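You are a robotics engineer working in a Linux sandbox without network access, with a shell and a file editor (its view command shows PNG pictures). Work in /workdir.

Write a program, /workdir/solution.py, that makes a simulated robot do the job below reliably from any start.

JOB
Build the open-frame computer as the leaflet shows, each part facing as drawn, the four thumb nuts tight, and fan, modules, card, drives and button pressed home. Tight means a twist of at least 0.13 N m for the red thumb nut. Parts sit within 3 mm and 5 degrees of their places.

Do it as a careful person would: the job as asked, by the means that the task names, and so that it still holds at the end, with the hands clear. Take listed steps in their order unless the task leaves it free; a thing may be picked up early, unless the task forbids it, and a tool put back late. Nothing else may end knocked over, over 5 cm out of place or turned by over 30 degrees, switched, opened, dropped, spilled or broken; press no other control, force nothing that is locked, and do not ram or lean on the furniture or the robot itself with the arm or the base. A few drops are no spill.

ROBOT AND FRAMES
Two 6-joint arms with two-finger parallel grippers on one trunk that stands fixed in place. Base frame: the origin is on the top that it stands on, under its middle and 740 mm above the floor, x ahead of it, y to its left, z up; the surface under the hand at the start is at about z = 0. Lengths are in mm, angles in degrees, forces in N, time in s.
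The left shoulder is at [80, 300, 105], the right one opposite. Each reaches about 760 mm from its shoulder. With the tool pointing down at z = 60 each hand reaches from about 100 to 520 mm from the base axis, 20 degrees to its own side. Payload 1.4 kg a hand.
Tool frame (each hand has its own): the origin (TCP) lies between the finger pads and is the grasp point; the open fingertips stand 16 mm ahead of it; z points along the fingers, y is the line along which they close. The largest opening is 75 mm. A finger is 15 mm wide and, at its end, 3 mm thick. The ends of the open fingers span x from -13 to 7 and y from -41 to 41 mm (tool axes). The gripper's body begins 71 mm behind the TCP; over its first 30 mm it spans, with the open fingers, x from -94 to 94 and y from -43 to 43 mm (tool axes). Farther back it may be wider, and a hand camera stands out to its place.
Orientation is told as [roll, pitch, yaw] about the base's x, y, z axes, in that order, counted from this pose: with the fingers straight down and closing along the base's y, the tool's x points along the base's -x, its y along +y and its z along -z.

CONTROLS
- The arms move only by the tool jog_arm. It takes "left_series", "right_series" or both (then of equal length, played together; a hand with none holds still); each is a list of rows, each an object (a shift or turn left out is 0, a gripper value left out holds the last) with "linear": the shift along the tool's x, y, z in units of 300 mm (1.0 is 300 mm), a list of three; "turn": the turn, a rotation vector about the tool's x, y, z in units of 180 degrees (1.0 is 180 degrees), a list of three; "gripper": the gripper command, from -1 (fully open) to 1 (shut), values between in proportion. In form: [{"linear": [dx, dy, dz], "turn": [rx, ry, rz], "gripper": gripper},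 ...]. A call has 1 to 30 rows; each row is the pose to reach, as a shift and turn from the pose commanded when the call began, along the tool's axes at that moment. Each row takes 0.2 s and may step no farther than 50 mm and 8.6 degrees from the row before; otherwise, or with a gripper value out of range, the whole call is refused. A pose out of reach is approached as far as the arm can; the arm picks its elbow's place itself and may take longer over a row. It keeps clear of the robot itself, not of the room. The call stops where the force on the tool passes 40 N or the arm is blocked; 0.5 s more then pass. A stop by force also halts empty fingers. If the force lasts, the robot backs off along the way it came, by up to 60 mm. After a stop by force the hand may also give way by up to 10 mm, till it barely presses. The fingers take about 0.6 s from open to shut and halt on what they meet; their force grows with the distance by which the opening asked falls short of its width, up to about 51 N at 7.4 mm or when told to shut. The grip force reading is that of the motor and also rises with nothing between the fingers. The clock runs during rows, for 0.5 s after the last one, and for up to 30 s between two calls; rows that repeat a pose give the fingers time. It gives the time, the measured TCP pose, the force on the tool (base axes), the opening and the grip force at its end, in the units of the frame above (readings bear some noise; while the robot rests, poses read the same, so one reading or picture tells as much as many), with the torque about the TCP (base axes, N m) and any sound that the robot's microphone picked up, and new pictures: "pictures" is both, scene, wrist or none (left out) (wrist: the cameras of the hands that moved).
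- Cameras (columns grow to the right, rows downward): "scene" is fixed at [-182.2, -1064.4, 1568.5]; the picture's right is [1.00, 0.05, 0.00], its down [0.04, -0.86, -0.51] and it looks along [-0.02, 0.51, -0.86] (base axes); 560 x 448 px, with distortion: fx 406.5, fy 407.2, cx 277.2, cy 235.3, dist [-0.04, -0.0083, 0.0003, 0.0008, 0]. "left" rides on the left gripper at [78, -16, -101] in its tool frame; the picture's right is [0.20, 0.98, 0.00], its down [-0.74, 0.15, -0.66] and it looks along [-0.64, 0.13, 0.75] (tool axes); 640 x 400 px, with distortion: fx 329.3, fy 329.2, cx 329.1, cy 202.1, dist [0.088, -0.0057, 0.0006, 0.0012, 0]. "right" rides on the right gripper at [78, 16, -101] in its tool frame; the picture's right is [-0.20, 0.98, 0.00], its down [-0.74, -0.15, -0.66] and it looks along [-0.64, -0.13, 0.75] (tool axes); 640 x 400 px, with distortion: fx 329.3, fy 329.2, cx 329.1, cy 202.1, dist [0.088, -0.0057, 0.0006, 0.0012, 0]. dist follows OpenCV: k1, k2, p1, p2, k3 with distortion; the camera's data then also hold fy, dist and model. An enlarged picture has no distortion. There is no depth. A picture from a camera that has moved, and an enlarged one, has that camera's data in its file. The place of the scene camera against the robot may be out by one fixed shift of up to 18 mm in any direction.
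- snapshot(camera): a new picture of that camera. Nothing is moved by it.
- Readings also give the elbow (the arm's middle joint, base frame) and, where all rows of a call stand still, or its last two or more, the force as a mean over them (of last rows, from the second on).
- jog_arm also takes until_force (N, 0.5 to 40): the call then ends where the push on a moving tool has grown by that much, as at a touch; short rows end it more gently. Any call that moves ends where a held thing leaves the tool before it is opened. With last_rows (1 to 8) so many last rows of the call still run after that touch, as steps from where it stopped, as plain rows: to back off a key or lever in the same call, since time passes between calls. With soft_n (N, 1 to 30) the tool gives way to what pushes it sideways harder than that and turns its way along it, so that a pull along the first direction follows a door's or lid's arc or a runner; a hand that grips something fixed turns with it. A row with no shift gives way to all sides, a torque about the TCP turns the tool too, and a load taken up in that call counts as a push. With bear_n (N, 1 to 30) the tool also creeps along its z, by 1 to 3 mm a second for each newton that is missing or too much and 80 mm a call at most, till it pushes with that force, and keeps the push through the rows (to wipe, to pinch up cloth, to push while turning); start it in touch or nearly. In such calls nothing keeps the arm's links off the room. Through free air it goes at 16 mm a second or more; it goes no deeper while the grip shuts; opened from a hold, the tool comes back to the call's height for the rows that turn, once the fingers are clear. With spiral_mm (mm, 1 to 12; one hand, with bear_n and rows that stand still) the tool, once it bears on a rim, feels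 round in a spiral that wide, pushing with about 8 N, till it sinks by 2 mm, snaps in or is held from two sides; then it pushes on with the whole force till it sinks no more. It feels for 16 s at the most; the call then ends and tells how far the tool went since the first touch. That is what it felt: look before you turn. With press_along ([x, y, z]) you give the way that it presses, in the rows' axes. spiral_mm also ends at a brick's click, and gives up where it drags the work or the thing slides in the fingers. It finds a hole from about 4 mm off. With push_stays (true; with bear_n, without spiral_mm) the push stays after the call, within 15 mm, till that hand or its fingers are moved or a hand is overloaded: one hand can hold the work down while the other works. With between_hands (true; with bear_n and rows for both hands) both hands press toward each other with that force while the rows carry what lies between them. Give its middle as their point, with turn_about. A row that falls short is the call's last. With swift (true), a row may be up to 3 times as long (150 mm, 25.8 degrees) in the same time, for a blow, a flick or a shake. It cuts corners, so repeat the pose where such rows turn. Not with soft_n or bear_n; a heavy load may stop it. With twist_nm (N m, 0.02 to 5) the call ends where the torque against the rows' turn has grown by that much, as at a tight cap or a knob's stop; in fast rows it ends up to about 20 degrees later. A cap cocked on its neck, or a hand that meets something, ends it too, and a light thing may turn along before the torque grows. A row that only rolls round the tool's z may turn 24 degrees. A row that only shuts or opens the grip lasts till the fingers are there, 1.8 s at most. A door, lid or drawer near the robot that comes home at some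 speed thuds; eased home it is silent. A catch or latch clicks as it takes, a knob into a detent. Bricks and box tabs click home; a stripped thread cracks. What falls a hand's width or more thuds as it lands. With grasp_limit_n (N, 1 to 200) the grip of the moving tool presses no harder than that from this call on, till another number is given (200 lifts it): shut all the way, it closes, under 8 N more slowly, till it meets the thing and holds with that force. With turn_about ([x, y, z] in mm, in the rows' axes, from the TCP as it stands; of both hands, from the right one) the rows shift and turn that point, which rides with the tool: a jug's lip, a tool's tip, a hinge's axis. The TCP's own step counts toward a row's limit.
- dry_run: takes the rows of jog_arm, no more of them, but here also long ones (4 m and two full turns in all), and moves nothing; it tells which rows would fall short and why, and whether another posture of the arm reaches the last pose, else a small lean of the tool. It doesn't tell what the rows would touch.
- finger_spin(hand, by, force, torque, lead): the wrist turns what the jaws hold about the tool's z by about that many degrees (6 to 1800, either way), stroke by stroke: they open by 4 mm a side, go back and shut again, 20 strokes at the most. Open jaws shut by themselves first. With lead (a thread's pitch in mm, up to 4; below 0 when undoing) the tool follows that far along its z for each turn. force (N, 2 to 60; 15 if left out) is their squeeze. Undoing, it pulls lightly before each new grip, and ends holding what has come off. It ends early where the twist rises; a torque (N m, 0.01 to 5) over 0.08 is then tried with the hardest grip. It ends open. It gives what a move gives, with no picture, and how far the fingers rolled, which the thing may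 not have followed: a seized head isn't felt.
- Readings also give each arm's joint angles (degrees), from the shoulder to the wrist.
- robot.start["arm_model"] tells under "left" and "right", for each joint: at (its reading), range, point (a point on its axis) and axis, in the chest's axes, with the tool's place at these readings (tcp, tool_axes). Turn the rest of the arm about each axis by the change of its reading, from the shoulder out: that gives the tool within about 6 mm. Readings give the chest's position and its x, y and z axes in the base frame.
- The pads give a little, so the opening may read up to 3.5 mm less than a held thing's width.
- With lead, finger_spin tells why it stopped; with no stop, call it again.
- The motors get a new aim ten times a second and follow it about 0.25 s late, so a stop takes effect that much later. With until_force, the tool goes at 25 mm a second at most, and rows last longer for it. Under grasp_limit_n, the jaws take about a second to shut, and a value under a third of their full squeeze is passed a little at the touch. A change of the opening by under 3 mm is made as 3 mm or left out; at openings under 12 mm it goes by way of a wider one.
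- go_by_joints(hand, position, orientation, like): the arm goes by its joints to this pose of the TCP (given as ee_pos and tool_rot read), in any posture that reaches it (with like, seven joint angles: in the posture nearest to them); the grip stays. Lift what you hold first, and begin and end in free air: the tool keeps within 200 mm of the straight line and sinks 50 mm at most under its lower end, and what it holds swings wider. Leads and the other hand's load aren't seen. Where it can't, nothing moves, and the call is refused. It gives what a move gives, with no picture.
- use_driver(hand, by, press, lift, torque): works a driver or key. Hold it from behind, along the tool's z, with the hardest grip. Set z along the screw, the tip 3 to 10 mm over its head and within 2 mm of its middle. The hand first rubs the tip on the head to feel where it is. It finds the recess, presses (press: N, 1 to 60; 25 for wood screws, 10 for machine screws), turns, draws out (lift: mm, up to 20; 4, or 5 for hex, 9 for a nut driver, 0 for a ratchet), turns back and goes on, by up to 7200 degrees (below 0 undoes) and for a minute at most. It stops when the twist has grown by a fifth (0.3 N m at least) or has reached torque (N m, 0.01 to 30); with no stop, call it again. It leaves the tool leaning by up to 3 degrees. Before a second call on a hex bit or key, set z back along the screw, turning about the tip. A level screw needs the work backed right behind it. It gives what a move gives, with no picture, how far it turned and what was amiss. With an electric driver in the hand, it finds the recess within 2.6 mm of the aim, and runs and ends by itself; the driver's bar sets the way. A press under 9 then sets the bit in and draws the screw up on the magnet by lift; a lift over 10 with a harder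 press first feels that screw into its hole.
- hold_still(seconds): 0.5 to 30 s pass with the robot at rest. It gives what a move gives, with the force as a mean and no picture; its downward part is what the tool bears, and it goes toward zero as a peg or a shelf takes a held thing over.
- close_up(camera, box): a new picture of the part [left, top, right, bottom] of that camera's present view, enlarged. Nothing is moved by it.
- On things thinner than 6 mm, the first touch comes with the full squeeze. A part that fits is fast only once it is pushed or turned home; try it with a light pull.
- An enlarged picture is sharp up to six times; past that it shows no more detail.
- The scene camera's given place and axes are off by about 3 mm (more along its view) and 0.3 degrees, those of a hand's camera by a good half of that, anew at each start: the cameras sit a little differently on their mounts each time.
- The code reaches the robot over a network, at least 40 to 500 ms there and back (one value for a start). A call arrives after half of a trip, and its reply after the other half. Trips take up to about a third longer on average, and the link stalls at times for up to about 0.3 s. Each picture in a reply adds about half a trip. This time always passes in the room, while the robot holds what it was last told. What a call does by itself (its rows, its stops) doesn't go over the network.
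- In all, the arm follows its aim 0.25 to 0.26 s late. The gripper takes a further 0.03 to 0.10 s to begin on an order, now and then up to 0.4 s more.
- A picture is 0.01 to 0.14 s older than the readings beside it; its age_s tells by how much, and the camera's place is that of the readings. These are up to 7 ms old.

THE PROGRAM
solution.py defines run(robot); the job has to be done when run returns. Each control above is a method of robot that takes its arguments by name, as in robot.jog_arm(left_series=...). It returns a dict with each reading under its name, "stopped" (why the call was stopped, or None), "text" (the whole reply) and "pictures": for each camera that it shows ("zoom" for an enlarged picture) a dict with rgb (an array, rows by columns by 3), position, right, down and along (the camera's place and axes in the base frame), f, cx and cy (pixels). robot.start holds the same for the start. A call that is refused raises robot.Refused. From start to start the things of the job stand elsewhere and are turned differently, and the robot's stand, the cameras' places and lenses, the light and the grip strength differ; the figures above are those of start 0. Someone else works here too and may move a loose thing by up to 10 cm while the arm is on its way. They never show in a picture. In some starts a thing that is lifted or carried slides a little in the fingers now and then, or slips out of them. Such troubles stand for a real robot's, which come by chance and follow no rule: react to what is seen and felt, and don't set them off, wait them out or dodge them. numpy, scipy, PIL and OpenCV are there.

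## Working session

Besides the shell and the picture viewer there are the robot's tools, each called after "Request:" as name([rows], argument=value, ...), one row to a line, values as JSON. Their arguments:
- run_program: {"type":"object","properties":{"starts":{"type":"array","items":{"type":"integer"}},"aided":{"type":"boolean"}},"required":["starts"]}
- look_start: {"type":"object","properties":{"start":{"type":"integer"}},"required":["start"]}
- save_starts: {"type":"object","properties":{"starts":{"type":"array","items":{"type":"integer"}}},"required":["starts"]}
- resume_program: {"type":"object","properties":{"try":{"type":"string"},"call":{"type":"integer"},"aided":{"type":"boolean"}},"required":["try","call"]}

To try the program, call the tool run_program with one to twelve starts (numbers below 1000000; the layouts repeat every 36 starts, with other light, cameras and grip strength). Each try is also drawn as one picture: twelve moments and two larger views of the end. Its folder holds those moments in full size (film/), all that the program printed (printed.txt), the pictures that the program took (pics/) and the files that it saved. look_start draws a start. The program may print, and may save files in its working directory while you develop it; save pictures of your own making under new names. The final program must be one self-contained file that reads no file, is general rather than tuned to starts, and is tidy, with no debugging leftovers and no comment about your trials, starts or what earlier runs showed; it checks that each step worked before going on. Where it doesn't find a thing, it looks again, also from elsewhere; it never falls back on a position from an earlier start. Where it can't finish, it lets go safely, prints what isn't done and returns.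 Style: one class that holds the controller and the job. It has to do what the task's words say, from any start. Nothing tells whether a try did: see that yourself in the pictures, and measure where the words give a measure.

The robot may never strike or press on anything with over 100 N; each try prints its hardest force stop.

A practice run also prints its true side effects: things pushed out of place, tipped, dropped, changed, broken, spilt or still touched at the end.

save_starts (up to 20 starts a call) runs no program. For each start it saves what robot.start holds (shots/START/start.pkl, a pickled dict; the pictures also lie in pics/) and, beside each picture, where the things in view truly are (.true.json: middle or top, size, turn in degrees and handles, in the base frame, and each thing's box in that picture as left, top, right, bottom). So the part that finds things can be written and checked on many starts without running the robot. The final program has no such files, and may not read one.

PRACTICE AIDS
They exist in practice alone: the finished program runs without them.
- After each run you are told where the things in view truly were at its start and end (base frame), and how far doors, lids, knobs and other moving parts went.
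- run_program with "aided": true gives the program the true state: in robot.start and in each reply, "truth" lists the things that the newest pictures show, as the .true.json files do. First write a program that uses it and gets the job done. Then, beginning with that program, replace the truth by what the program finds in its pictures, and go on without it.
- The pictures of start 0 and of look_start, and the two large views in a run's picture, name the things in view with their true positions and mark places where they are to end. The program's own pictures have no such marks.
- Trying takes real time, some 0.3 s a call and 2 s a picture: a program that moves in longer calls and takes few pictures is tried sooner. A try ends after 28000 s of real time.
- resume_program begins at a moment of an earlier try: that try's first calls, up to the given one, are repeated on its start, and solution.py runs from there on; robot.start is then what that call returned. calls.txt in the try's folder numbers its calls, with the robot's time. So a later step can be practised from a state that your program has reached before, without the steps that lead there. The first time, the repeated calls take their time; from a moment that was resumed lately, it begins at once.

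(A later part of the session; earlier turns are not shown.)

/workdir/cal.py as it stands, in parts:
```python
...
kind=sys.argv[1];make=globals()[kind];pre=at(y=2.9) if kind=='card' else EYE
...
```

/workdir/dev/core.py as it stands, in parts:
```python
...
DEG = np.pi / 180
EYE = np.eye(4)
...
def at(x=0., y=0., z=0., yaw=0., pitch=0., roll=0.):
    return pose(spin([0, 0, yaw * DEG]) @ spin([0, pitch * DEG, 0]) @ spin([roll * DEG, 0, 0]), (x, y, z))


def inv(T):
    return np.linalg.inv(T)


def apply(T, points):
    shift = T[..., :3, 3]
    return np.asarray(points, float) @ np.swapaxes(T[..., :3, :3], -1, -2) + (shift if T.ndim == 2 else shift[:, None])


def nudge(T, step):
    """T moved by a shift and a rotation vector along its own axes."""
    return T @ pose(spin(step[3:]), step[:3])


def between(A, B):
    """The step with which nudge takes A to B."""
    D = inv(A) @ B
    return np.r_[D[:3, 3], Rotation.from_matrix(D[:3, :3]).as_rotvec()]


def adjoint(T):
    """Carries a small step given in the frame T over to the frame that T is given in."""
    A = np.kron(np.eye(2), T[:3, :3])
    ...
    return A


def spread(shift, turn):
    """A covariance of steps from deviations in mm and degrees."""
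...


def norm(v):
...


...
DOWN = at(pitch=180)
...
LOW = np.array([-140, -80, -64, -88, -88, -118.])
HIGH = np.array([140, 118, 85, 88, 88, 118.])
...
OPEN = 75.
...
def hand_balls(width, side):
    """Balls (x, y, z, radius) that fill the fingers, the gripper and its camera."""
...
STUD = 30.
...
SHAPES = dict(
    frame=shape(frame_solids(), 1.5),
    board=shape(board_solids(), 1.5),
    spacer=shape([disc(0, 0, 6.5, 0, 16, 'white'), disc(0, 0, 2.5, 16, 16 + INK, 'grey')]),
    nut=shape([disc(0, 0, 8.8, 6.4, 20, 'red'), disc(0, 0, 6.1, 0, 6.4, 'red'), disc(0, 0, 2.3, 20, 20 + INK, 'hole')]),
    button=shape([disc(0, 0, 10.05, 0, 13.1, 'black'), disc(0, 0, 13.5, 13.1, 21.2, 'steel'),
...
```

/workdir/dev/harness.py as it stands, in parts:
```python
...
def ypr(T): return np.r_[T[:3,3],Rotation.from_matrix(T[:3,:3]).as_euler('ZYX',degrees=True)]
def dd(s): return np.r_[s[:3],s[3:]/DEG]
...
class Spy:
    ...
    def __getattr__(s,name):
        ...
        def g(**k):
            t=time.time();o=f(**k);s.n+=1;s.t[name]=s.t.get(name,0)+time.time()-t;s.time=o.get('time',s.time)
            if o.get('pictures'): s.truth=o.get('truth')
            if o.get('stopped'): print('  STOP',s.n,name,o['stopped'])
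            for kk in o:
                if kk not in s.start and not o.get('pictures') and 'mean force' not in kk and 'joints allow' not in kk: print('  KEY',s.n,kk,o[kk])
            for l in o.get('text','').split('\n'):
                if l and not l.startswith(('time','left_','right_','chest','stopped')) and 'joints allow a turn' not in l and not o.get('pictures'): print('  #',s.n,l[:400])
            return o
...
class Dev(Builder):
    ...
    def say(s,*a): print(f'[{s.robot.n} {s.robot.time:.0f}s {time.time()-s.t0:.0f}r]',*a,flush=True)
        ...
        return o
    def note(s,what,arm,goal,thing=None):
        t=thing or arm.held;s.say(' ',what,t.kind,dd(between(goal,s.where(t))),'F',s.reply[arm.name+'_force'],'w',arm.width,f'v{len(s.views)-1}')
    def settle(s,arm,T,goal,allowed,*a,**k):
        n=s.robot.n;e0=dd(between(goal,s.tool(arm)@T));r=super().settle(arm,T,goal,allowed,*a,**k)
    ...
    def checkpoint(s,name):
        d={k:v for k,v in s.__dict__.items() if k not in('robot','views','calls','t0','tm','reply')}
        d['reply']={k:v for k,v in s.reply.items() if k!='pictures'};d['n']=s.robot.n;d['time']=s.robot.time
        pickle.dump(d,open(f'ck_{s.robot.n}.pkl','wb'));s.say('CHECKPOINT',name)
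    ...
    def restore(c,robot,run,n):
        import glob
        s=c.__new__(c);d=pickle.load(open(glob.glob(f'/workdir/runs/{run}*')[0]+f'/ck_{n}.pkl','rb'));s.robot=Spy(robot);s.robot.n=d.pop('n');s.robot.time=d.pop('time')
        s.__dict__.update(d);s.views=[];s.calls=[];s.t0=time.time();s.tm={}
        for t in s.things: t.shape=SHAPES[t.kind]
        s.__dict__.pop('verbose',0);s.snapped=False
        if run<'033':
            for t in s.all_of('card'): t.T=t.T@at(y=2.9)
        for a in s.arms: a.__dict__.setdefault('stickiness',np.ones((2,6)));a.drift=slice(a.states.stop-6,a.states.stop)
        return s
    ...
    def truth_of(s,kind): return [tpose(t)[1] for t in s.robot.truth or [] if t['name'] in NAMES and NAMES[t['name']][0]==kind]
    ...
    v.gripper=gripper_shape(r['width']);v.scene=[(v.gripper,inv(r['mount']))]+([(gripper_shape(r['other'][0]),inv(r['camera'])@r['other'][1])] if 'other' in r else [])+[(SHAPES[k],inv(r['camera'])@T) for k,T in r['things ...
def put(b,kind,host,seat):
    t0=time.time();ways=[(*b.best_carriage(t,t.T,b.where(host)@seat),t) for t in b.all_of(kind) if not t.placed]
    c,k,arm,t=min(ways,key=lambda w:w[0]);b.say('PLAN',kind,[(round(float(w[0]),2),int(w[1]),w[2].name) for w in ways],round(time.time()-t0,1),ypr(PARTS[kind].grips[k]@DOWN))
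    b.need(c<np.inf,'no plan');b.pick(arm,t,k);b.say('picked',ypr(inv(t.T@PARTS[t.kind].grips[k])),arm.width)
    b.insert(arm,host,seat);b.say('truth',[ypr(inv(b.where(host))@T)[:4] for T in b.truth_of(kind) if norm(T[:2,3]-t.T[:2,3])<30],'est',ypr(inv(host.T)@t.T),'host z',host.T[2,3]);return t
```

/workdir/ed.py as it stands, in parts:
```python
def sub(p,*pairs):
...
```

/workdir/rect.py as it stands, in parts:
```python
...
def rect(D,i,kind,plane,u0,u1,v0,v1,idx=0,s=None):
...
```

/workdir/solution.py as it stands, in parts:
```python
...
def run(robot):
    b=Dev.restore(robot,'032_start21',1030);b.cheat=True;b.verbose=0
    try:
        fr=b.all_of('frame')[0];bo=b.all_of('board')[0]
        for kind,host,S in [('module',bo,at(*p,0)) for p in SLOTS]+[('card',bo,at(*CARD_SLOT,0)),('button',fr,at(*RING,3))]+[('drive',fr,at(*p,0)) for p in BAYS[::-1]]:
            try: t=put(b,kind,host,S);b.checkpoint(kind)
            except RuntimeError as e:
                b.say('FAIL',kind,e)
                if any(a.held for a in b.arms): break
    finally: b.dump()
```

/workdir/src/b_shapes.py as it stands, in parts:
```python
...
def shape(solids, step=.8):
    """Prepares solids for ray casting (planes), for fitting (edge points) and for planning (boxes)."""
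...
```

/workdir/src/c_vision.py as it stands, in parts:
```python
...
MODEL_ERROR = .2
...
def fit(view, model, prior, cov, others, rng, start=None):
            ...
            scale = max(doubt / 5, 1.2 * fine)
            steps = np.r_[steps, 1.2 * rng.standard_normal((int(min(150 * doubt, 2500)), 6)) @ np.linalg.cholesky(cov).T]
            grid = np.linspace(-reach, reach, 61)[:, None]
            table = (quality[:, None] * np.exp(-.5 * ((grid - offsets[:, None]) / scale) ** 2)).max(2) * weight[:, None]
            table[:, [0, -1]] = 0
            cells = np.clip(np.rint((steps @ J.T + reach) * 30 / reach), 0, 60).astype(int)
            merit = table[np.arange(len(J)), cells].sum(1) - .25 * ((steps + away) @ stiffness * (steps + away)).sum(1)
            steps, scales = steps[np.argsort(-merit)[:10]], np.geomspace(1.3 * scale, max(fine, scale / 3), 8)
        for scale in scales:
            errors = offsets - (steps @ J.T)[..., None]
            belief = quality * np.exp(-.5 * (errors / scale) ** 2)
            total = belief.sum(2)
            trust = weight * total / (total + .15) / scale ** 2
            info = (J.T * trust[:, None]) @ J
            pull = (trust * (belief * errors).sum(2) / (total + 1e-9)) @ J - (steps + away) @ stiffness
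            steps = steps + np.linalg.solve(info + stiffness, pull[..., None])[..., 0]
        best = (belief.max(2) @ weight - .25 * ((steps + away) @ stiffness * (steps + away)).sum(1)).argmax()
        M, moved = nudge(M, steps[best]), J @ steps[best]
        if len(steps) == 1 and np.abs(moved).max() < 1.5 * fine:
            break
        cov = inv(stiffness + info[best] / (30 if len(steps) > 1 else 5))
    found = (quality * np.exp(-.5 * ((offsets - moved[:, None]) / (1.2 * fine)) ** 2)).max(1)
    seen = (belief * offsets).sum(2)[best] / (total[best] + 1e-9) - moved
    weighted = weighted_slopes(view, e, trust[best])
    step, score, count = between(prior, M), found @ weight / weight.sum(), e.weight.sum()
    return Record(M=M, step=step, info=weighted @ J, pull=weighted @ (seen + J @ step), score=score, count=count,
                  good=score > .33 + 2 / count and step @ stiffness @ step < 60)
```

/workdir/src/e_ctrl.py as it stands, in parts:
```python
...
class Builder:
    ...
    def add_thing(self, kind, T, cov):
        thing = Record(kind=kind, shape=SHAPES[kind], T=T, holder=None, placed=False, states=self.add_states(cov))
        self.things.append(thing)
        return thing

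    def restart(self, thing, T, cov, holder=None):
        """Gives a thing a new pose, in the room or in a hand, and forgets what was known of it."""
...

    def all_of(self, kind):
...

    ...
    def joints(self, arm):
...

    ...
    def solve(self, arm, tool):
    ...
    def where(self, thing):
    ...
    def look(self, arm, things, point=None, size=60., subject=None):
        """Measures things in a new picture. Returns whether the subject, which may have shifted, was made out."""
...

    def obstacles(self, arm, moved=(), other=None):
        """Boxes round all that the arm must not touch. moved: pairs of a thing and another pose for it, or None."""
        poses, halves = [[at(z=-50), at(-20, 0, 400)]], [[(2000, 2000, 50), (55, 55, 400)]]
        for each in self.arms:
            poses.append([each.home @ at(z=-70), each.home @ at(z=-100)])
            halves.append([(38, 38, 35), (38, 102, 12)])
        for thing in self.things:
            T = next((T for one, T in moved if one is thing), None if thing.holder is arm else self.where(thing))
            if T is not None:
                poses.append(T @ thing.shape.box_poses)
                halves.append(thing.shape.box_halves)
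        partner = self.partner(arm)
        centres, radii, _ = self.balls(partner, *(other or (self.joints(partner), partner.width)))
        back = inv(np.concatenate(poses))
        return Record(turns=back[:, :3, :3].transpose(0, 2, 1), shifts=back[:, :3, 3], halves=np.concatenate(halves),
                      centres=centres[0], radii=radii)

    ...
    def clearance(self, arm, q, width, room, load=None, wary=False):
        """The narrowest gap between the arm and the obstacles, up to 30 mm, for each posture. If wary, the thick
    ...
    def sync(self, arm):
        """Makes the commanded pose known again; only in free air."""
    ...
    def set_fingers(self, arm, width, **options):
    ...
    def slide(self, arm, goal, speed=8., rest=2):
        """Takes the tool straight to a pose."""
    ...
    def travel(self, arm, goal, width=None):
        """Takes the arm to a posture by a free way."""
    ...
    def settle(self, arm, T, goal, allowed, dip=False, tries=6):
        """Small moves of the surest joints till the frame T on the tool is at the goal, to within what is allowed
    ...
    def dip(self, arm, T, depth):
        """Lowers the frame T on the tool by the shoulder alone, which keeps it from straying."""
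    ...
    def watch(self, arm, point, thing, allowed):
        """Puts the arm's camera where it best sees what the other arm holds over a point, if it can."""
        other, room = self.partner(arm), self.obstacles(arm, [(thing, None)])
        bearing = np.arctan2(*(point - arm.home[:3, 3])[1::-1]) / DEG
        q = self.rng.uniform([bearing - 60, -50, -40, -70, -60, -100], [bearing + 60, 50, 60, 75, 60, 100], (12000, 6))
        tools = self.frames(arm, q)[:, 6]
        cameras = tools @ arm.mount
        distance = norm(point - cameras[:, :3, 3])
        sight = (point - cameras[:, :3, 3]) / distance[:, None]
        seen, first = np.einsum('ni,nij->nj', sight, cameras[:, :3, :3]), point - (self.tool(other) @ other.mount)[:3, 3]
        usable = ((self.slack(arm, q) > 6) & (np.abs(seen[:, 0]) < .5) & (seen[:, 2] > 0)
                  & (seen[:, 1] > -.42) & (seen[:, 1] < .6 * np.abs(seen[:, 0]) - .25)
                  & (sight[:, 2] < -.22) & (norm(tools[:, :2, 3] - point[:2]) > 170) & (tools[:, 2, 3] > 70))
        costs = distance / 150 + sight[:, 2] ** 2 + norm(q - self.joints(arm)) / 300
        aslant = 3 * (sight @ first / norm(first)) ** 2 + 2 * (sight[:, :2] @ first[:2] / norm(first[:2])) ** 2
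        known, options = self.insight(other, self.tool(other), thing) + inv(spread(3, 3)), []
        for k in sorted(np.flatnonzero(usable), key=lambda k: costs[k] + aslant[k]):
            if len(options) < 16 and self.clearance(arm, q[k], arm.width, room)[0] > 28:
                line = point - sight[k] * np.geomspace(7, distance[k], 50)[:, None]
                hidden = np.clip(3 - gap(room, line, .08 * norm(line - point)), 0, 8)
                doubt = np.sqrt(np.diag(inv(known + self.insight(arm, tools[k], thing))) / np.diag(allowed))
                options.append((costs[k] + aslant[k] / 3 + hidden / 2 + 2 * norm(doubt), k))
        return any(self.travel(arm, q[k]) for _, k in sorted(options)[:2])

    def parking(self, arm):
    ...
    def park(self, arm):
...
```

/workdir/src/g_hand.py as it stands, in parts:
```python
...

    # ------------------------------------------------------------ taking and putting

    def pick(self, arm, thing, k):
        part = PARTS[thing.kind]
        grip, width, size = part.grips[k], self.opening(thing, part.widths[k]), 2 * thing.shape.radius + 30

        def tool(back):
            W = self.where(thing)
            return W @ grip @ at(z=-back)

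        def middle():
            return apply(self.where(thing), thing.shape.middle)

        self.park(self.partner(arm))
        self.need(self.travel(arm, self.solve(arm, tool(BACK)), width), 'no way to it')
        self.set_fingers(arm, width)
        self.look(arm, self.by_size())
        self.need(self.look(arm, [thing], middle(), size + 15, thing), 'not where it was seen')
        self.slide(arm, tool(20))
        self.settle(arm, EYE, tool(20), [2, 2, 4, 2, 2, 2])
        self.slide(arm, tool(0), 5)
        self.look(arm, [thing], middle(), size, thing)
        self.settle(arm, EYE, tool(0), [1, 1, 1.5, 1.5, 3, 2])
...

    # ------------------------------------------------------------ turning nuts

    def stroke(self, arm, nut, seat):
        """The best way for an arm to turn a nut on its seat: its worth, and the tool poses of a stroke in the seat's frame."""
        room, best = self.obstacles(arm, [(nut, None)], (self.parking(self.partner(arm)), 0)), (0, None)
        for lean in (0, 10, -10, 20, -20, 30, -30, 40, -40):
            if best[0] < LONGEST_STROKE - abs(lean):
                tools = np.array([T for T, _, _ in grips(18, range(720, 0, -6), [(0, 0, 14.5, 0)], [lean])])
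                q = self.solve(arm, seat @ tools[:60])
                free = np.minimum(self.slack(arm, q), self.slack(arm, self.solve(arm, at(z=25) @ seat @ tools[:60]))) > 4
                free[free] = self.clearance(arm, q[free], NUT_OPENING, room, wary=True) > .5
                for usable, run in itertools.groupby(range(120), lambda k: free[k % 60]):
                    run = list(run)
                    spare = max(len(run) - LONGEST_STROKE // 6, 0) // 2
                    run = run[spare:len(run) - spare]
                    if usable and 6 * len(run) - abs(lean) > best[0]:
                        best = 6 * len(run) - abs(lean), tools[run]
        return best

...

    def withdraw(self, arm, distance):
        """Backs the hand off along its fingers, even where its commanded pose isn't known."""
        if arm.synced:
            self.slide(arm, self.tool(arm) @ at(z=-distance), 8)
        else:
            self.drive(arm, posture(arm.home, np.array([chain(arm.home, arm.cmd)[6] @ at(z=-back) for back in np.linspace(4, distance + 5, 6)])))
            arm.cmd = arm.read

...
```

View /tmp/m.png

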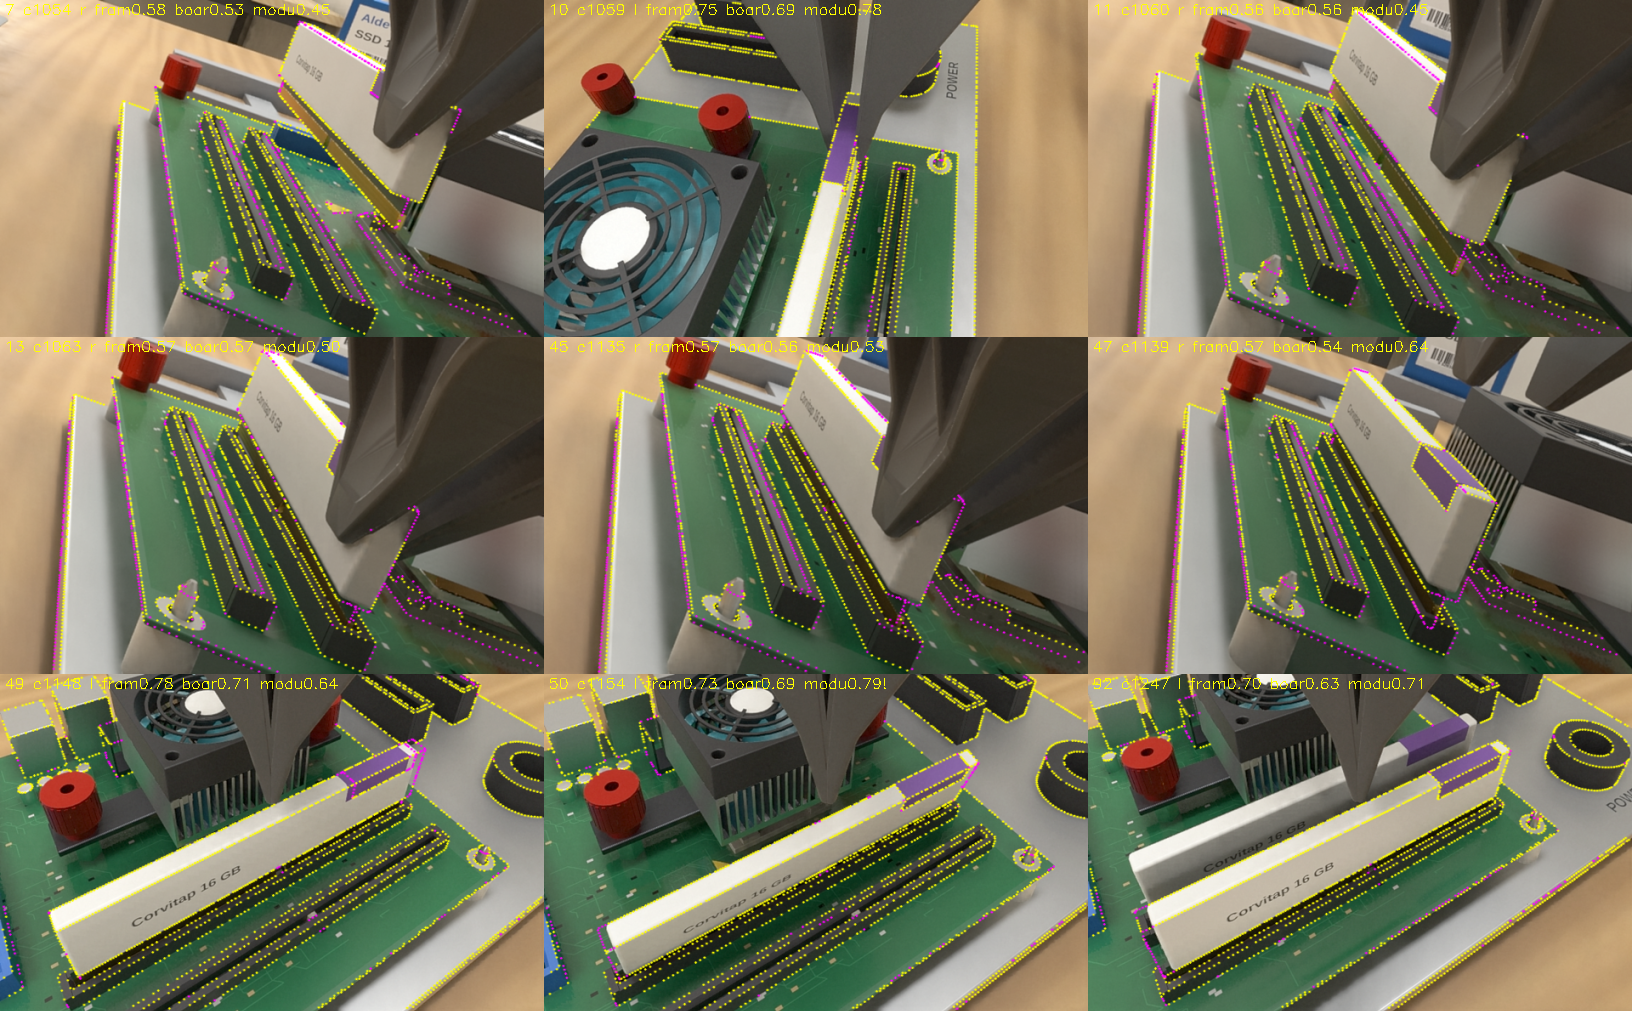

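```bash
cd /workdir
cat > src/d_parts.py <<'E'
# ---------------------------------------------------------------- how each part is handled

PAD = 9.
BACK = 40.
NUT_OPENING = 29.
LONGEST_STROKE = 204
PITCH = .7
TIGHT = .28
ANY_YAW = range(0, 360, 15)
SQUARE = range(0, 360, 90)
LEANS = range(-60, 61, 10)


def grips(width, yaws, spots, leans, cost=0.):
    """Tool poses in a part's frame that put the pads on these spots and close across the part's y turned by each yaw."""
    return [(at(x, y, z + 4 * np.sin(lean * DEG) ** 2, yaw, lean) @ DOWN @ at(z=-PAD), width, cost + np.hypot(x, y) / 20)
            for yaw in yaws for x, y, z in spots for lean in leans]


def slab_grips(width, yaw, along, heights):
    """Grips on the faces of an upright slab, from above, from its ends and from below."""
    spots = [(u, heights[-1], range(-70, 71, 10)) for u in along] + [(u, heights[0], range(140, 221, 20)) for u in along[::2]]
    spots += [(u, z, np.sign(u) * np.arange(30, 131, 20)) for u in (along[0], along[-1]) for z in heights[1:-1]]
    return [(at(yaw=yaw) @ at(u, 0, z, 0, lean) @ at(yaw=flip) @ DOWN @ at(z=-PAD), width, abs(u) / 20)
            for u, z, leans in spots for lean in leans for flip in (0, 180)]


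def part(all_grips, turns, play, rise, mouth, rest=0., push=4., weight=0., stands=True):
    """turns: the yaws that look alike; play: room beside each finger; rise: the lift that frees it; mouth and rest: its
    height over its seat when it starts to go in and when it lies there loose; push: the force that seats it;
    stands: whether it can be put down on the table."""
    tools, widths, costs = map(np.array, zip(*all_grips))
    return Record(grips=tools, widths=widths, costs=costs, turns=np.array([at(yaw=yaw) for yaw in turns]),
                  round=len(turns) > 4, play=play, rise=rise, mouth=mouth, rest=rest, push=push, snaps=push > 20,
                  weight=weight, stands=stands)


PARTS = dict(
    spacer=part(grips(13, ANY_YAW, [(0, 0, 11)], LEANS), ANY_YAW, 8, 12, STUD),
    board=part(grips(43, (0, 180), [(2, 63.8, 12)], range(-30, 31, 10), -3), [0], 6, 20, STUD - 16, weight=3, stands=False),
    nut=part(grips(18, ANY_YAW, [(0, 0, 14.5)], LEANS), ANY_YAW, 8, 12, 12.4, 5),
    chip=part(grips(38, SQUARE, [(0, 0, 6.2)], range(-30, 31, 5)), [0], 6, 10, 2.7, push=2, stands=False),
    sink=part(grips(56, (0, 180), [(0, 0, 22)], LEANS) + grips(55, (90, 270), [(0, 0, 23)], LEANS, .5), (0, 180), 8, 12, 15,
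              weight=1.5),
    fan=part(grips(56, SQUARE, [(0, 0, 10)], LEANS), SQUARE, 8, 12, 5.4, 1.5, 26, .4),
    module=part(slab_grips(6.6, 0, range(-54, 55, 18), (17, 22, 26)), [0], 7, 14, 7.2, 4.8, 30, .3, False),
    card=part(slab_grips(18, 90, range(-54, 55, 18), (26, 42, 58)), [0], 9, 18, 10, 5.4, 30, 2.2, False),
    button=part(grips(27, ANY_YAW, [(0, 0, 21.5)], LEANS), ANY_YAW, 8, 12, 13.2, 1.2, 28),
    drive=part(slab_grips(6.8, 90, range(-24, 25, 12), (18, 40, 64, 88)), [0], 7, 26, 24, 5, 30, .7, False),
)


class Trouble(Exception):
    """A step did not work."""


def need(condition, trouble):
    if not condition:
        raise Trouble(trouble)


def cheapest(costs, extra, patience=400):
    """The index and the whole cost of the best entry, working out the dear extra cost only where it matters."""
    best = np.unravel_index(0, costs.shape), np.inf
    for flat in np.argsort(costs, None)[:patience]:
        k = np.unravel_index(flat, costs.shape)
        if costs[k] + .3 >= best[1]:
            break
        best = min(best, (k, costs[k] + extra(*k)), key=lambda entry: entry[1])
    return best


def gap(room, centres, radii):
    """The narrowest gap between balls and the boxes and balls of a room, up to 30 mm."""
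    least, middle = min(30, (cdist(centres, room.centres) - radii[:, None] - room.radii).min()), centres.mean(0)
    near = (norm(np.maximum(np.abs(middle @ room.turns + room.shifts) - room.halves, 0))
            < (norm(centres - middle) + radii).max() + least)
    outside = np.abs(centres @ room.turns[near] + room.shifts[near, None]) - room.halves[near, None]
    return (norm(np.maximum(outside, 0)) + np.minimum(outside.max(-1), 0) - radii).min(initial=least)


@functools.cache
def hand_gaps(kind):
    """The gap between the hands when the left holds a part with one grip (rows) and the right with another."""
    part, hands = PARTS[kind], []
    for side in (1, -1):
        balls = hand_balls(part.widths[0], side)
        balls = balls[(balls[:, 3] > 13) | ((balls[:, 1] > 0) & np.isin(balls[:, 2], (14.5, -3, -21, -49)))]
        hands.append(apply(part.grips, balls[:, :3]))
    radii, (left, right) = balls[:, 3] + np.clip(-balls[:, 2] / 8, 0, 12), hands
    return np.array([(cdist(right.reshape(-1, 3), hand).reshape(len(right), len(radii), -1) - radii - radii[:, None]).min((1, 2))
                     for hand in left])

E
cat > src/g_plan.py <<'E'
    # ------------------------------------------------------------ choosing grips and ways

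    def reach_cost(self, arm, tools, lift):
        """How hard it is to reach tool poses, back off from them and lift from them."""
        stops = np.stack([tools, tools @ at(z=-BACK), at(z=lift) @ tools])
        slack = self.slack(arm, self.solve(arm, stops)).min(0)
        return np.where(slack > 2.5, 3 * np.exp(-np.maximum(slack, 0) / 7), np.inf)

    def crowding(self, arm, tool, width, room):
        """What it costs to work this close to other things."""
        q = self.solve(arm, np.array([tool, tool @ at(z=-BACK / 2), tool @ at(z=-BACK)]))
        least = self.clearance(arm, q, width, room, wary=True).min()
        if least > 0:
            return 3 * np.exp(-least / 2)
        return 3 - least if least > -8 and self.clearance(arm, q, width, room).min() > 0 else np.inf

    def opening(self, thing, width, putting=False):
        return np.minimum(width + 2 * (3.5 if putting else PARTS[thing.kind].play), OPEN)

    def all_grips(self, thing):
        """The grips on a thing, the one with which it is held as it has come to be."""
        tools = PARTS[thing.kind].grips.copy()
        if thing.holder is not None:
            tools[thing.holder.grip] = inv(thing.T)
        return tools

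    def station(self, thing, T, putting):
        """The costs of taking a thing from T, or putting it there, for each arm (rows) and grip, and a function that
        tells for one of them what crowding adds and which way round the thing is best put."""
        part, rooms = PARTS[thing.kind], [self.obstacles(arm, [(thing, T)], parked=True) for arm in self.arms]
        tools = T @ (part.turns if putting else EYE[None]) @ self.all_grips(thing)[:, None]
        costs = np.array([self.reach_cost(arm, tools, part.mouth + 18 if putting else part.rise + 5) for arm in self.arms])
        costs += (part.costs / 2 + 5 * (1 + tools[:, 0, 2, 2]))[:, None]

        @functools.cache
        def crowded(side, k):
            width = self.opening(thing, part.widths[k], putting)
            (turn,), cost = cheapest(costs[side, k], lambda turn: self.crowding(self.arms[side], at(z=2) @ tools[k, turn],
                                                                                width, rooms[side]))
            return np.inf if cost == np.inf else cost - costs[side, k].min(), part.turns[turn]

        return costs.min(2), crowded

    def outset(self, thing):
        """As station, for a thing where it is now."""
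        if thing.holder is None:
            return self.station(thing, thing.T, False)
        costs = np.full((2, len(PARTS[thing.kind].grips)), np.inf)
        costs[int(thing.holder.side < 0), thing.holder.grip] = 0
        return costs, lambda side, k: (0, EYE)

    def carriage(self, taking, putting):
        """The best arm and grip for two stations, and its cost."""
        def extra(side, k):
            cost = taking[1](side, k)[0]
            return cost + putting[1](side, k)[0] if cost < np.inf else cost

        (side, k), cost = cheapest(taking[0] + putting[0], extra)
        return Record(cost=cost, holds=[(self.arms[side], k)], spot=None)

    def relay(self, thing, taking, putting):
        """The best way to a spot on the table from which the thing can be taken on with another grip or arm."""
        part, room = PARTS[thing.kind], self.obstacles(self.arms[0], [(thing, None)], parked=True)
        spots = [at(x, y, 0, yaw) for x, y, yaw in self.rng.uniform([120, -450, 0], [450, 450, 360], (500, 3))]
        free = np.array([gap(room, T[None, :3, 3] + [0, 0, 90], np.array([60.])) > 0 and
                         gap(room, apply(at(z=31) @ T, thing.shape.hull), np.zeros(len(thing.shape.hull))) >= 30 for T in spots])
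        spots = np.array(spots)[free][:200]
        tools = spots[:, None] @ self.all_grips(thing)
        there = np.stack([self.reach_cost(arm, tools, 25) + 5 * (1 + tools[..., 2, 2]) for arm in self.arms], 1)
        alike = cdist((part.turns[:, None] @ part.grips).reshape(-1, 16), part.grips.reshape(-1, 16)).argmin(1)
        first = taking[0][:, alike.reshape(len(part.turns), -1)].min(1)
        ways = {}

        def extra(s):
            ways[s] = self.carriage(taking, self.station(thing, spots[s], True))
            return ways[s].cost + self.carriage(self.station(thing, spots[s], False), putting).cost - costs[s]

        costs = (there + first).min((1, 2)) + (there + putting[0]).min((1, 2))
        (s,), cost = cheapest(costs, extra, 8)
        return Record(cost=cost + 4, holds=ways[s].holds if cost < np.inf else [], spot=spots[s])

    def meeting(self, thing, left, right):
        """The best pose in the air at which both arms can hold a thing with these grips, and its cost."""
        part, grips, count = PARTS[thing.kind], self.all_grips(thing)[[left, right]], 5000
        poses = np.tile(EYE, (count, 1, 1))
        poses[:, :3, :3] = Rotation.random(count, self.rng).as_matrix()
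        poses[:, :3, 3] = self.rng.uniform([220, -90, 190], [440, 90, 340], (count, 3)) - poses[:, :3, :3] @ thing.shape.middle
        costs = sum(self.reach_cost(arm, poses @ grip, 0) for arm, grip in zip(self.arms, grips))
        width = self.opening(thing, part.widths[left])

        def extra(k):
            q = [self.solve(arm, poses[k] @ grip) for arm, grip in zip(self.arms, grips)]
            rooms = [self.obstacles(arm, [(thing, poses[k])], other=(q[1 - side], width)) for side, arm in enumerate(self.arms)]
            return sum(self.crowding(arm, poses[k] @ grip, width, room) for arm, grip, room in zip(self.arms, grips, rooms))

        (k,), cost = cheapest(costs, extra, 6)
        return poses[k], cost

    def passage(self, thing, taking, putting):
        """The best chain of hands and grips that pass a thing on in the air."""
        part, gaps = PARTS[thing.kind], hand_gaps(thing.kind)
        passing = np.where(gaps > 2, 4 + 5 * np.exp(-np.maximum(gaps, 0) / 12) + (part.costs + part.costs[:, None]) / 4, np.inf)
        first, last, known = taking[0].copy(), putting[0].copy(), set()
        for _ in range(300):
            layers = [first]
            for _ in range(3):
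                layers.append(np.array([(passing + layers[-1][1]).min(1), (passing.T + layers[-1][0]).min(1)]))
            totals = np.array(layers[1:]) + last
            count, side, k = np.unravel_index(totals.argmin(), totals.shape)
            if totals.min() == np.inf:
                break
            holds = [(side, k)]
            for layer in layers[count::-1]:
                side, k = 1 - side, ((passing.T if side else passing)[k] + layer[1 - side]).argmin()
                holds.insert(0, (side, k))
            pairs = [(a[1], b[1]) if a[0] == 0 else (b[1], a[1]) for a, b in zip(holds, holds[1:])]
            checks = [(first, holds[0], lambda *hold: taking[1](*hold)), (last, holds[-1], lambda *hold: putting[1](*hold))]
            checks += [(passing, pair, lambda *pair: self.meeting(thing, *pair)[::-1]) for pair in pairs]
            checks = [(costs, index, check) for costs, index, check in checks if (id(costs), index) not in known]
            if not checks:
                return Record(cost=totals.min(), holds=[(self.arms[side], k) for side, k in holds], spot=None)
            costs, index, check = checks[0]
            known.add((id(costs), index))
            extra = check(*index)[0]
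            costs[index] += max(extra - 1.5, 0) if costs is passing else extra
        return Record(cost=np.inf)

    def best_way(self, things, goal):
        """Which of these things to take to the goal, and how."""
        stations = [(thing, self.outset(thing), self.station(thing, goal, True)) for thing in things]
        ways = [(self.carriage(taking, putting), thing) for thing, taking, putting in stations]
        if min(way.cost for way, _ in ways) > (9 if PARTS[things[0].kind].stands else 14):
            detour = self.relay if PARTS[things[0].kind].stands else self.passage
            ways += [(detour(*station), station[0]) for station in stations]
        return min(ways, key=lambda way: way[0].cost)

E
python - <<'E'
from ed import *
import os
os.rename('src/g_hand.py','src/h_hand.py')
s=open('src/h_hand.py').read()
a=s.index("    # ------------------------------------------------------------ turning nuts")
nuts=s[a:].replace('self.need(','need(').replace("[(nut, None)], (self.parking(self.partner(arm)), 0))","[(nut, None)], parked=True)").replace("(0, 0, 14.5, 0)","(0, 0, 14.5)")
w=nuts.index("    def withdraw(");n=nuts.index("    def note(")
open('src/i_nuts.py','w').write(nuts[:w])
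open('src/z_dev.py','w').write(nuts[n:])
open('src/h_hand.py','w').write('''    # ------------------------------------------------------------ taking and putting

    def by_size(self):
        return sorted((thing for thing in self.things if thing.kind != 'leaflet'), key=lambda thing: -thing.shape.radius)

    def hosts(self):
        return [thing for thing in self.things if thing.kind in ('frame', 'board') and thing.placed]

    def inspect(self, arm, thing, wider=0., beside=()):
        """Looks closely at a thing. Returns whether it was made out."""
        middle = apply(self.where(thing), thing.shape.middle)
        return self.look(arm, [*beside, thing], middle, 2 * thing.shape.radius + 30 + wider, thing)

''' + nuts[w:n] + '''    def grasp(self, arm, thing, k):
        """Shuts the fingers on a thing that rests somewhere or that the other hand holds."""
        part, giver = PARTS[thing.kind], thing.holder
        grip, width = part.grips[k], self.opening(thing, part.widths[k], thing.placed)
        beside = self.hosts() * thing.placed

        def tool(back):
            return self.where(thing) @ grip @ at(z=-back)

        need(self.travel(arm, self.solve(arm, tool(BACK)), width), 'no way to it')
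        self.set_fingers(arm, width)
        self.look(arm, self.by_size())
        need(self.inspect(arm, thing, 15, beside), 'it is not where it was seen')
        self.slide(arm, tool(20))
        self.inspect(arm, thing, 0, beside)
        self.settle(arm, EYE, tool(20), [2, 1.2, 4, 2, 2, 2])
        self.slide(arm, tool(0), 5)
        self.inspect(arm, thing, 0, beside)
        self.settle(arm, EYE, tool(0), [1, 1, 1.5, 1.5, 3, 2])
        self.set_fingers(arm, 0)
        if abs(arm.width - part.widths[k] + 1.2) > 3.5:
            self.set_fingers(arm, width)
            self.withdraw(arm, BACK)
            raise Trouble('the fingers missed it')
        pads = at(z=PAD)
        slip = between(pads, inv(self.tool(arm)) @ tool(0) @ pads) * [1, 0, 1, 0, 1, 0]
        T = nudge(pads, slip) @ inv(grip @ pads)
        A = adjoint(inv(T) @ pads)
        arm.held, arm.grip = thing, k
        self.restart(thing, T, A @ spread([1, .4, 1], [1, 2.5, 1]) @ A.T, arm)
        if giver is not None:
            giver.held = None
            self.set_fingers(giver, width)
            self.withdraw(giver, BACK)

    def pick(self, arm, thing, k):
        self.park(self.partner(arm))
        self.grasp(arm, thing, k)
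        self.slide(arm, at(z=PARTS[thing.kind].rise + 5) @ self.tool(arm), 6)
        self.inspect(arm, thing)

    def hand_over(self, thing, arm, k):
        """Passes a held thing on to this arm."""
        giver = thing.holder
        T, cost = self.meeting(thing, *(k, giver.grip)[::arm.side])
        need(cost < np.inf, 'the hands cannot meet')
        need(self.travel(giver, self.solve(giver, T @ inv(thing.T))), 'no way to the other hand')
        self.inspect(giver, thing)
        self.grasp(arm, thing, k)
        self.inspect(giver, thing)
        self.inspect(arm, thing)

    def release(self, arm):
        """Opens the fingers and backs off."""
        thing, arm.held = arm.held, None
        self.restart(thing, self.where(thing), spread(1, 1.5))
        self.set_fingers(arm, self.opening(thing, PARTS[thing.kind].widths[arm.grip], True))
        self.withdraw(arm, BACK)

    def facing(self, thing, goal):
        """The turn of the goal that suits the grip with which a thing is held."""
        costs, crowded = self.station(thing, goal, True)
        hold = int(thing.holder.side < 0), thing.holder.grip
        need(costs[hold] < np.inf and crowded(*hold)[0] < np.inf, 'its place is out of reach with this grip')
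        return crowded(*hold)[1]

    def put_down(self, thing, spot):
        arm, spot = thing.holder, spot @ self.facing(thing, spot)
        need(self.travel(arm, self.solve(arm, at(z=25) @ spot @ inv(thing.T))), 'no way to the table')
        self.look(arm, self.by_size(), subject=thing)
        self.slide(arm, at(z=6) @ spot @ inv(thing.T), 5)
        self.dip(arm, thing.T, self.where(thing)[2, 3] + 6)
        self.release(arm)
        T = thing.T
        self.restart(thing, at(T[0, 3], T[1, 3], 0, np.arctan2(T[1, 0], T[0, 0]) / DEG), spread([2, 2, .3], [.15, .15, 3]))
        self.inspect(arm, thing, 15)

    def bring(self, things, goal):
        """Takes one of these things in a grip with which it can be put at the goal."""
        for _ in range(3):
            way, thing = self.best_way(things, goal)
            self.note('way', way, thing)
            need(way.cost < np.inf, 'it is out of reach')
            self.current, things = thing, [thing]
            if thing.holder is None:
                self.pick(way.holds[0][0], thing, way.holds[0][1])
            for arm, k in way.holds[1:]:
                self.hand_over(thing, arm, k)
            if way.spot is None:
                return thing
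            self.put_down(thing, way.spot)
        raise Trouble('no grip suits its place')

    # ------------------------------------------------------------ fitting parts

    def offset(self, thing, host, seat):
        """The step from a seat, turned as suits the thing, to the thing."""
        steps = [between(self.where(host) @ seat @ turn, self.where(thing)) for turn in PARTS[thing.kind].turns]
        return min(steps, key=lambda step: abs(step[5]))

    def press(self, arm, force):
        """Pushes a held thing down with a growing force, and eases off again."""
        start = arm.cmd
        thrust = force * self.thrust(arm, self.joints(arm), self.where(arm.held)[:3, 3])
        if self.drive(arm, [np.clip(start + min(step / 6, 1) * thrust, LOW, HIGH) for step in range(1, 10)]):
            self.note('pressed', arm)
            self.drive(arm, [start] * 3)

    def insert(self, thing, host, seat):
        """Guides a held thing into its seat while both cameras look on, and pushes it home if the grip is central."""
        arm, part, partner = thing.holder, PARTS[thing.kind], self.partner(thing.holder)
        seat, size = seat @ self.facing(thing, self.where(host) @ seat), 2 * thing.shape.radius + 30
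        allowed = [.45, .45, 1, 1.8, 1.8, 1e3 if part.round else .5 / thing.shape.radius / DEG]

        def goal(height):
            return self.where(host) @ seat @ at(z=height)

        def height():
            return between(goal(0), self.where(thing))[2]

        def check(wider=0):
            point = goal(height() / 2 + part.mouth / 2)[:3, 3]
            return any([self.look(eye, self.hosts() + [thing], point, size + wider, thing) for eye in eyes])

        def align():
            self.slide(arm, goal(part.mouth + 6) @ inv(thing.T), 5)
            for _ in range(4):
                check()
                above = height() - part.mouth
                if not 3 < above < 10:
                    self.dip(arm, thing.T, above - 6)
                if not self.settle(arm, thing.T, goal(part.mouth - 1), allowed, True, 4) and 3 < above < 10:
                    break

        def lower():
            for _ in range(8):
                before = height()
                if before > part.rest + 1:
                    self.slide(arm, goal(max(before - 12, part.rest - 3)) @ inv(thing.T), 4, 0)
                if height() > before - 2:
                    break

        self.park(partner)
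        need(self.travel(arm, self.solve(arm, goal(part.mouth + 18) @ inv(thing.T))), 'no way to its place')
        eyes = [arm] + [partner] * self.watch(partner, goal(part.mouth + 5)[:3, 3], thing, spread(allowed[:3], allowed[3:]))
        for eye in eyes:
            self.look(eye, self.by_size(), subject=thing)
        need(check(30), 'it cannot be made out in the hand')
        self.snapped, self.aim = False, (thing, goal)
        central = norm(apply(inv(thing.T), (0, 0, PAD))[:2]) < 13
        for attempt in range(5):
            if not arm.synced:
                self.sync(arm)
            align()
            self.note('settled', arm)
            self.dip(arm, thing.T, height() - part.mouth + 8)
            check()
            self.note('dipped', arm)
            if height() > part.mouth - .7 and part.mouth > 3:
                continue
            lower()
            self.press(arm, part.push if central or not part.snaps else 5)
            check()
            self.note('down', arm)
            if self.snapped or height() < part.rest + 1.6:
                self.release(arm)
                thing.placed = True
                check(20)
                self.note('released', arm)
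                return
        self.slide(arm, goal(part.mouth + 18) @ inv(thing.T), 5)
        raise Trouble('it does not go in')

    def press_home(self, thing, host, seat):
        """Takes a thing that lies loose in its seat by the middle and pushes it home."""
        part, loose = PARTS[thing.kind], self.where(host) @ seat @ at(z=PARTS[thing.kind].rest)
        costs, crowded = self.station(thing, thing.T, True)
        (side, k), cost = cheapest(costs + 10 * part.costs, lambda *hold: crowded(*hold)[0])
        need(cost < np.inf, 'it cannot be pressed home')
        arm = self.arms[side]
        thing.T = thing.T @ crowded(side, k)[1]
        self.park(self.partner(arm))
        self.grasp(arm, thing, k)
        self.note('regrip', arm)
        self.dip(arm, thing.T, 3)
        self.press(arm, part.push + 3)
        self.release(arm)
        self.inspect(arm, thing, 20, self.hosts())
        self.note('home', arm)

''')
sub('src/e_ctrl.py',
("def obstacles(self, arm, moved=(), other=None):","def obstacles(self, arm, moved=(), other=None, parked=False):"),
("""moved: pairs of a thing and another pose for it, or None.\"\"\"""","""moved: pairs of a thing and another pose for it, or None;
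        other: another posture and opening for the other arm.\"\"\""""),
("*(other or (self.joints(partner), partner.width)))","*(other or ((self.parking(partner), 0) if parked else\n                                                           (self.joints(partner), partner.width))))"),
("holder=None, placed=False,","holder=None, placed=kind == 'frame',\n                      "),
("return any(self.travel(arm, q[k]) for _, k in sorted(options)[:2])","return any(self.travel(arm, q[k]) for _, k in sorted(options)[:2])"),
)
sub('src/c_vision.py',
("""        for scale in scales:
            errors = offsets - (steps @ J.T)[..., None]
            belief = quality * np.exp(-.5 * (errors / scale) ** 2)
            total = belief.sum(2)
            trust = weight * total / (total + .15) / scale ** 2
""","""        slop = .7 * MODEL_ERROR * view.f / e.depth
        for scale in scales:
            errors, variance = offsets - (steps @ J.T)[..., None], scale ** 2 + slop ** 2
            belief = quality * np.exp(-.5 * errors ** 2 / variance[:, None])
            total = belief.sum(2)
            trust = weight * total / (total + .15) / variance
"""),
("((offsets - moved[:, None]) / (1.2 * fine)) ** 2)).max(1)","((offsets - moved[:, None]) / np.hypot(1.1 * fine, slop)[:, None]) ** 2)).max(1)"),
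)
sub('dev/harness.py',
("""    def note(s,what,arm,goal,thing=None):
        t=thing or arm.held;s.say(' ',what,t.kind,dd(between(goal,s.where(t))),'F',s.reply[arm.name+'_force'],'w',arm.width,f'v{len(s.views)-1}')
""","""    def note(s,what,arm,thing=None):
        if what=='way':
            s.say('WAY',thing.kind,ypr(s.where(thing))[[0,1,3]].round(),round(float(arm.cost),1),[(a.name,int(k),ypr(PARTS[thing.kind].grips[k]@at(z=PAD)@DOWN).round().astype(int).tolist()) for a,k in getattr(arm,'holds',[])],'' if getattr(arm,'spot',None) is None else ypr(arm.spot)[[0,1,3]].round());return
        t,goal=s.aim;s.say(' ',what,t.kind,dd(between(goal(0),s.where(t))),'F',s.reply[arm.name+'_force'],'w',arm.width,f'v{len(s.views)-1}')
"""),
("        for t in s.things: t.shape=SHAPES[t.kind]\n","        for t in s.things: t.shape=SHAPES[t.kind];t.placed|=t.kind=='frame'\n"),
("'calls','t0','tm','reply')","'calls','t0','tm','reply','aim')"),
("'stopped')) and 'joints","'stopped','heard')) and 'joints"),
)
s=open('dev/harness.py').read();s=s[:s.index('def put(')]+'''def put(b,kind,host,seat):
    t=b.bring([t for t in b.all_of(kind) if not t.placed],b.where(host)@seat);arm=t.holder;b.say('held',ypr(inv(t.T@PARTS[t.kind].grips[arm.grip])),arm.width)
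    b.insert(t,host,seat)
    if PARTS[kind].snaps and not b.snapped: b.press_home(t,host,seat)
    b.say('truth',[ypr(inv(b.where(host))@T)[:4] for T in b.truth_of(kind) if norm(T[:2,3]-t.T[:2,3])<15],'est',ypr(inv(host.T)@t.T),b.snapped);return t
''';open('dev/harness.py','w').write(s)
E
sed -i 's/except RuntimeError/except Trouble/' solution.py; ./mk.sh; python - <<'E'
from ed import *
s=open('/workdir/feas.py').read();a=s.index("        ways=[(*b.best");e=s.index("        t.T=G;")
s=s[:a]+'''        t0=time.time();way,t=b.best_way(loose,G);c=way.cost
        if c<np.inf: s=f'{kind[:3]}:'+''.join(a.name[0] for a,k in way.holds)+('' if way.spot is None else 'T')+f'{c:.0f}'+(f'({time.time()-t0:.0f}s)' if time.time()-t0>3 else '')
        else:
            f=lambda st:''.join(x for i,x in enumerate('LR') if cheapest(st[0][i],lambda k:st[1](i,k)[0])[1]<np.inf) or '!!'
            s=f'[{kind[:3].upper()} {f(b.outset(t))}>{f(b.station(t,G,True))}]'
'''+s[e:]
open('/workdir/feas.py','w').write(s)
E
time python feas.py 21 8 16 0
```

```text
21 [304.  52. -88.] {'spacer': 2, 'nut': 2, 'chip': 1, 'sink': 1, 'leaflet': 1} spa:r2 spa:r2 boa:l2 nut:r2/204 nut:r1/194 fan:l1 mod:l6 mod:lrl11(3s) car:r5 but:r1 dri:l3 dri:l4
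8 [347. 186. -90.] {'spacer': 4, 'nut': 3, 'leaflet': 1} boa:l2 nut:rT6(31s)/210 chi:l2 sin:l3 [FAN !!>LR] mod:l5 mod:l4 car:rlrl16 but:l2(5s) dri:l3 dri:l5
16 [259. 224.  91.] {'spacer': 4, 'nut': 3} boa:l2 nut:l1/204 chi:l2 sin:l2 fan:l1 mod:l2 mod:l1 car:r6 but:l1 dri:lrl11 dri:lrl12
0 [ 342. -252.  -88.] {'spacer': 3, 'nut': 2, 'leaflet': 1} spa:r1(4s) boa:r3 nut:r1/210 nut:r1/204 chi:r2 sin:r2 fan:lT7 mod:l4 mod:l3 [CAR !!>LR] but:r1(6s) dri:lrlr15 dri:lrlr15
real	1m14.472s
user	0m55.937s
sys	0m1.059s
```

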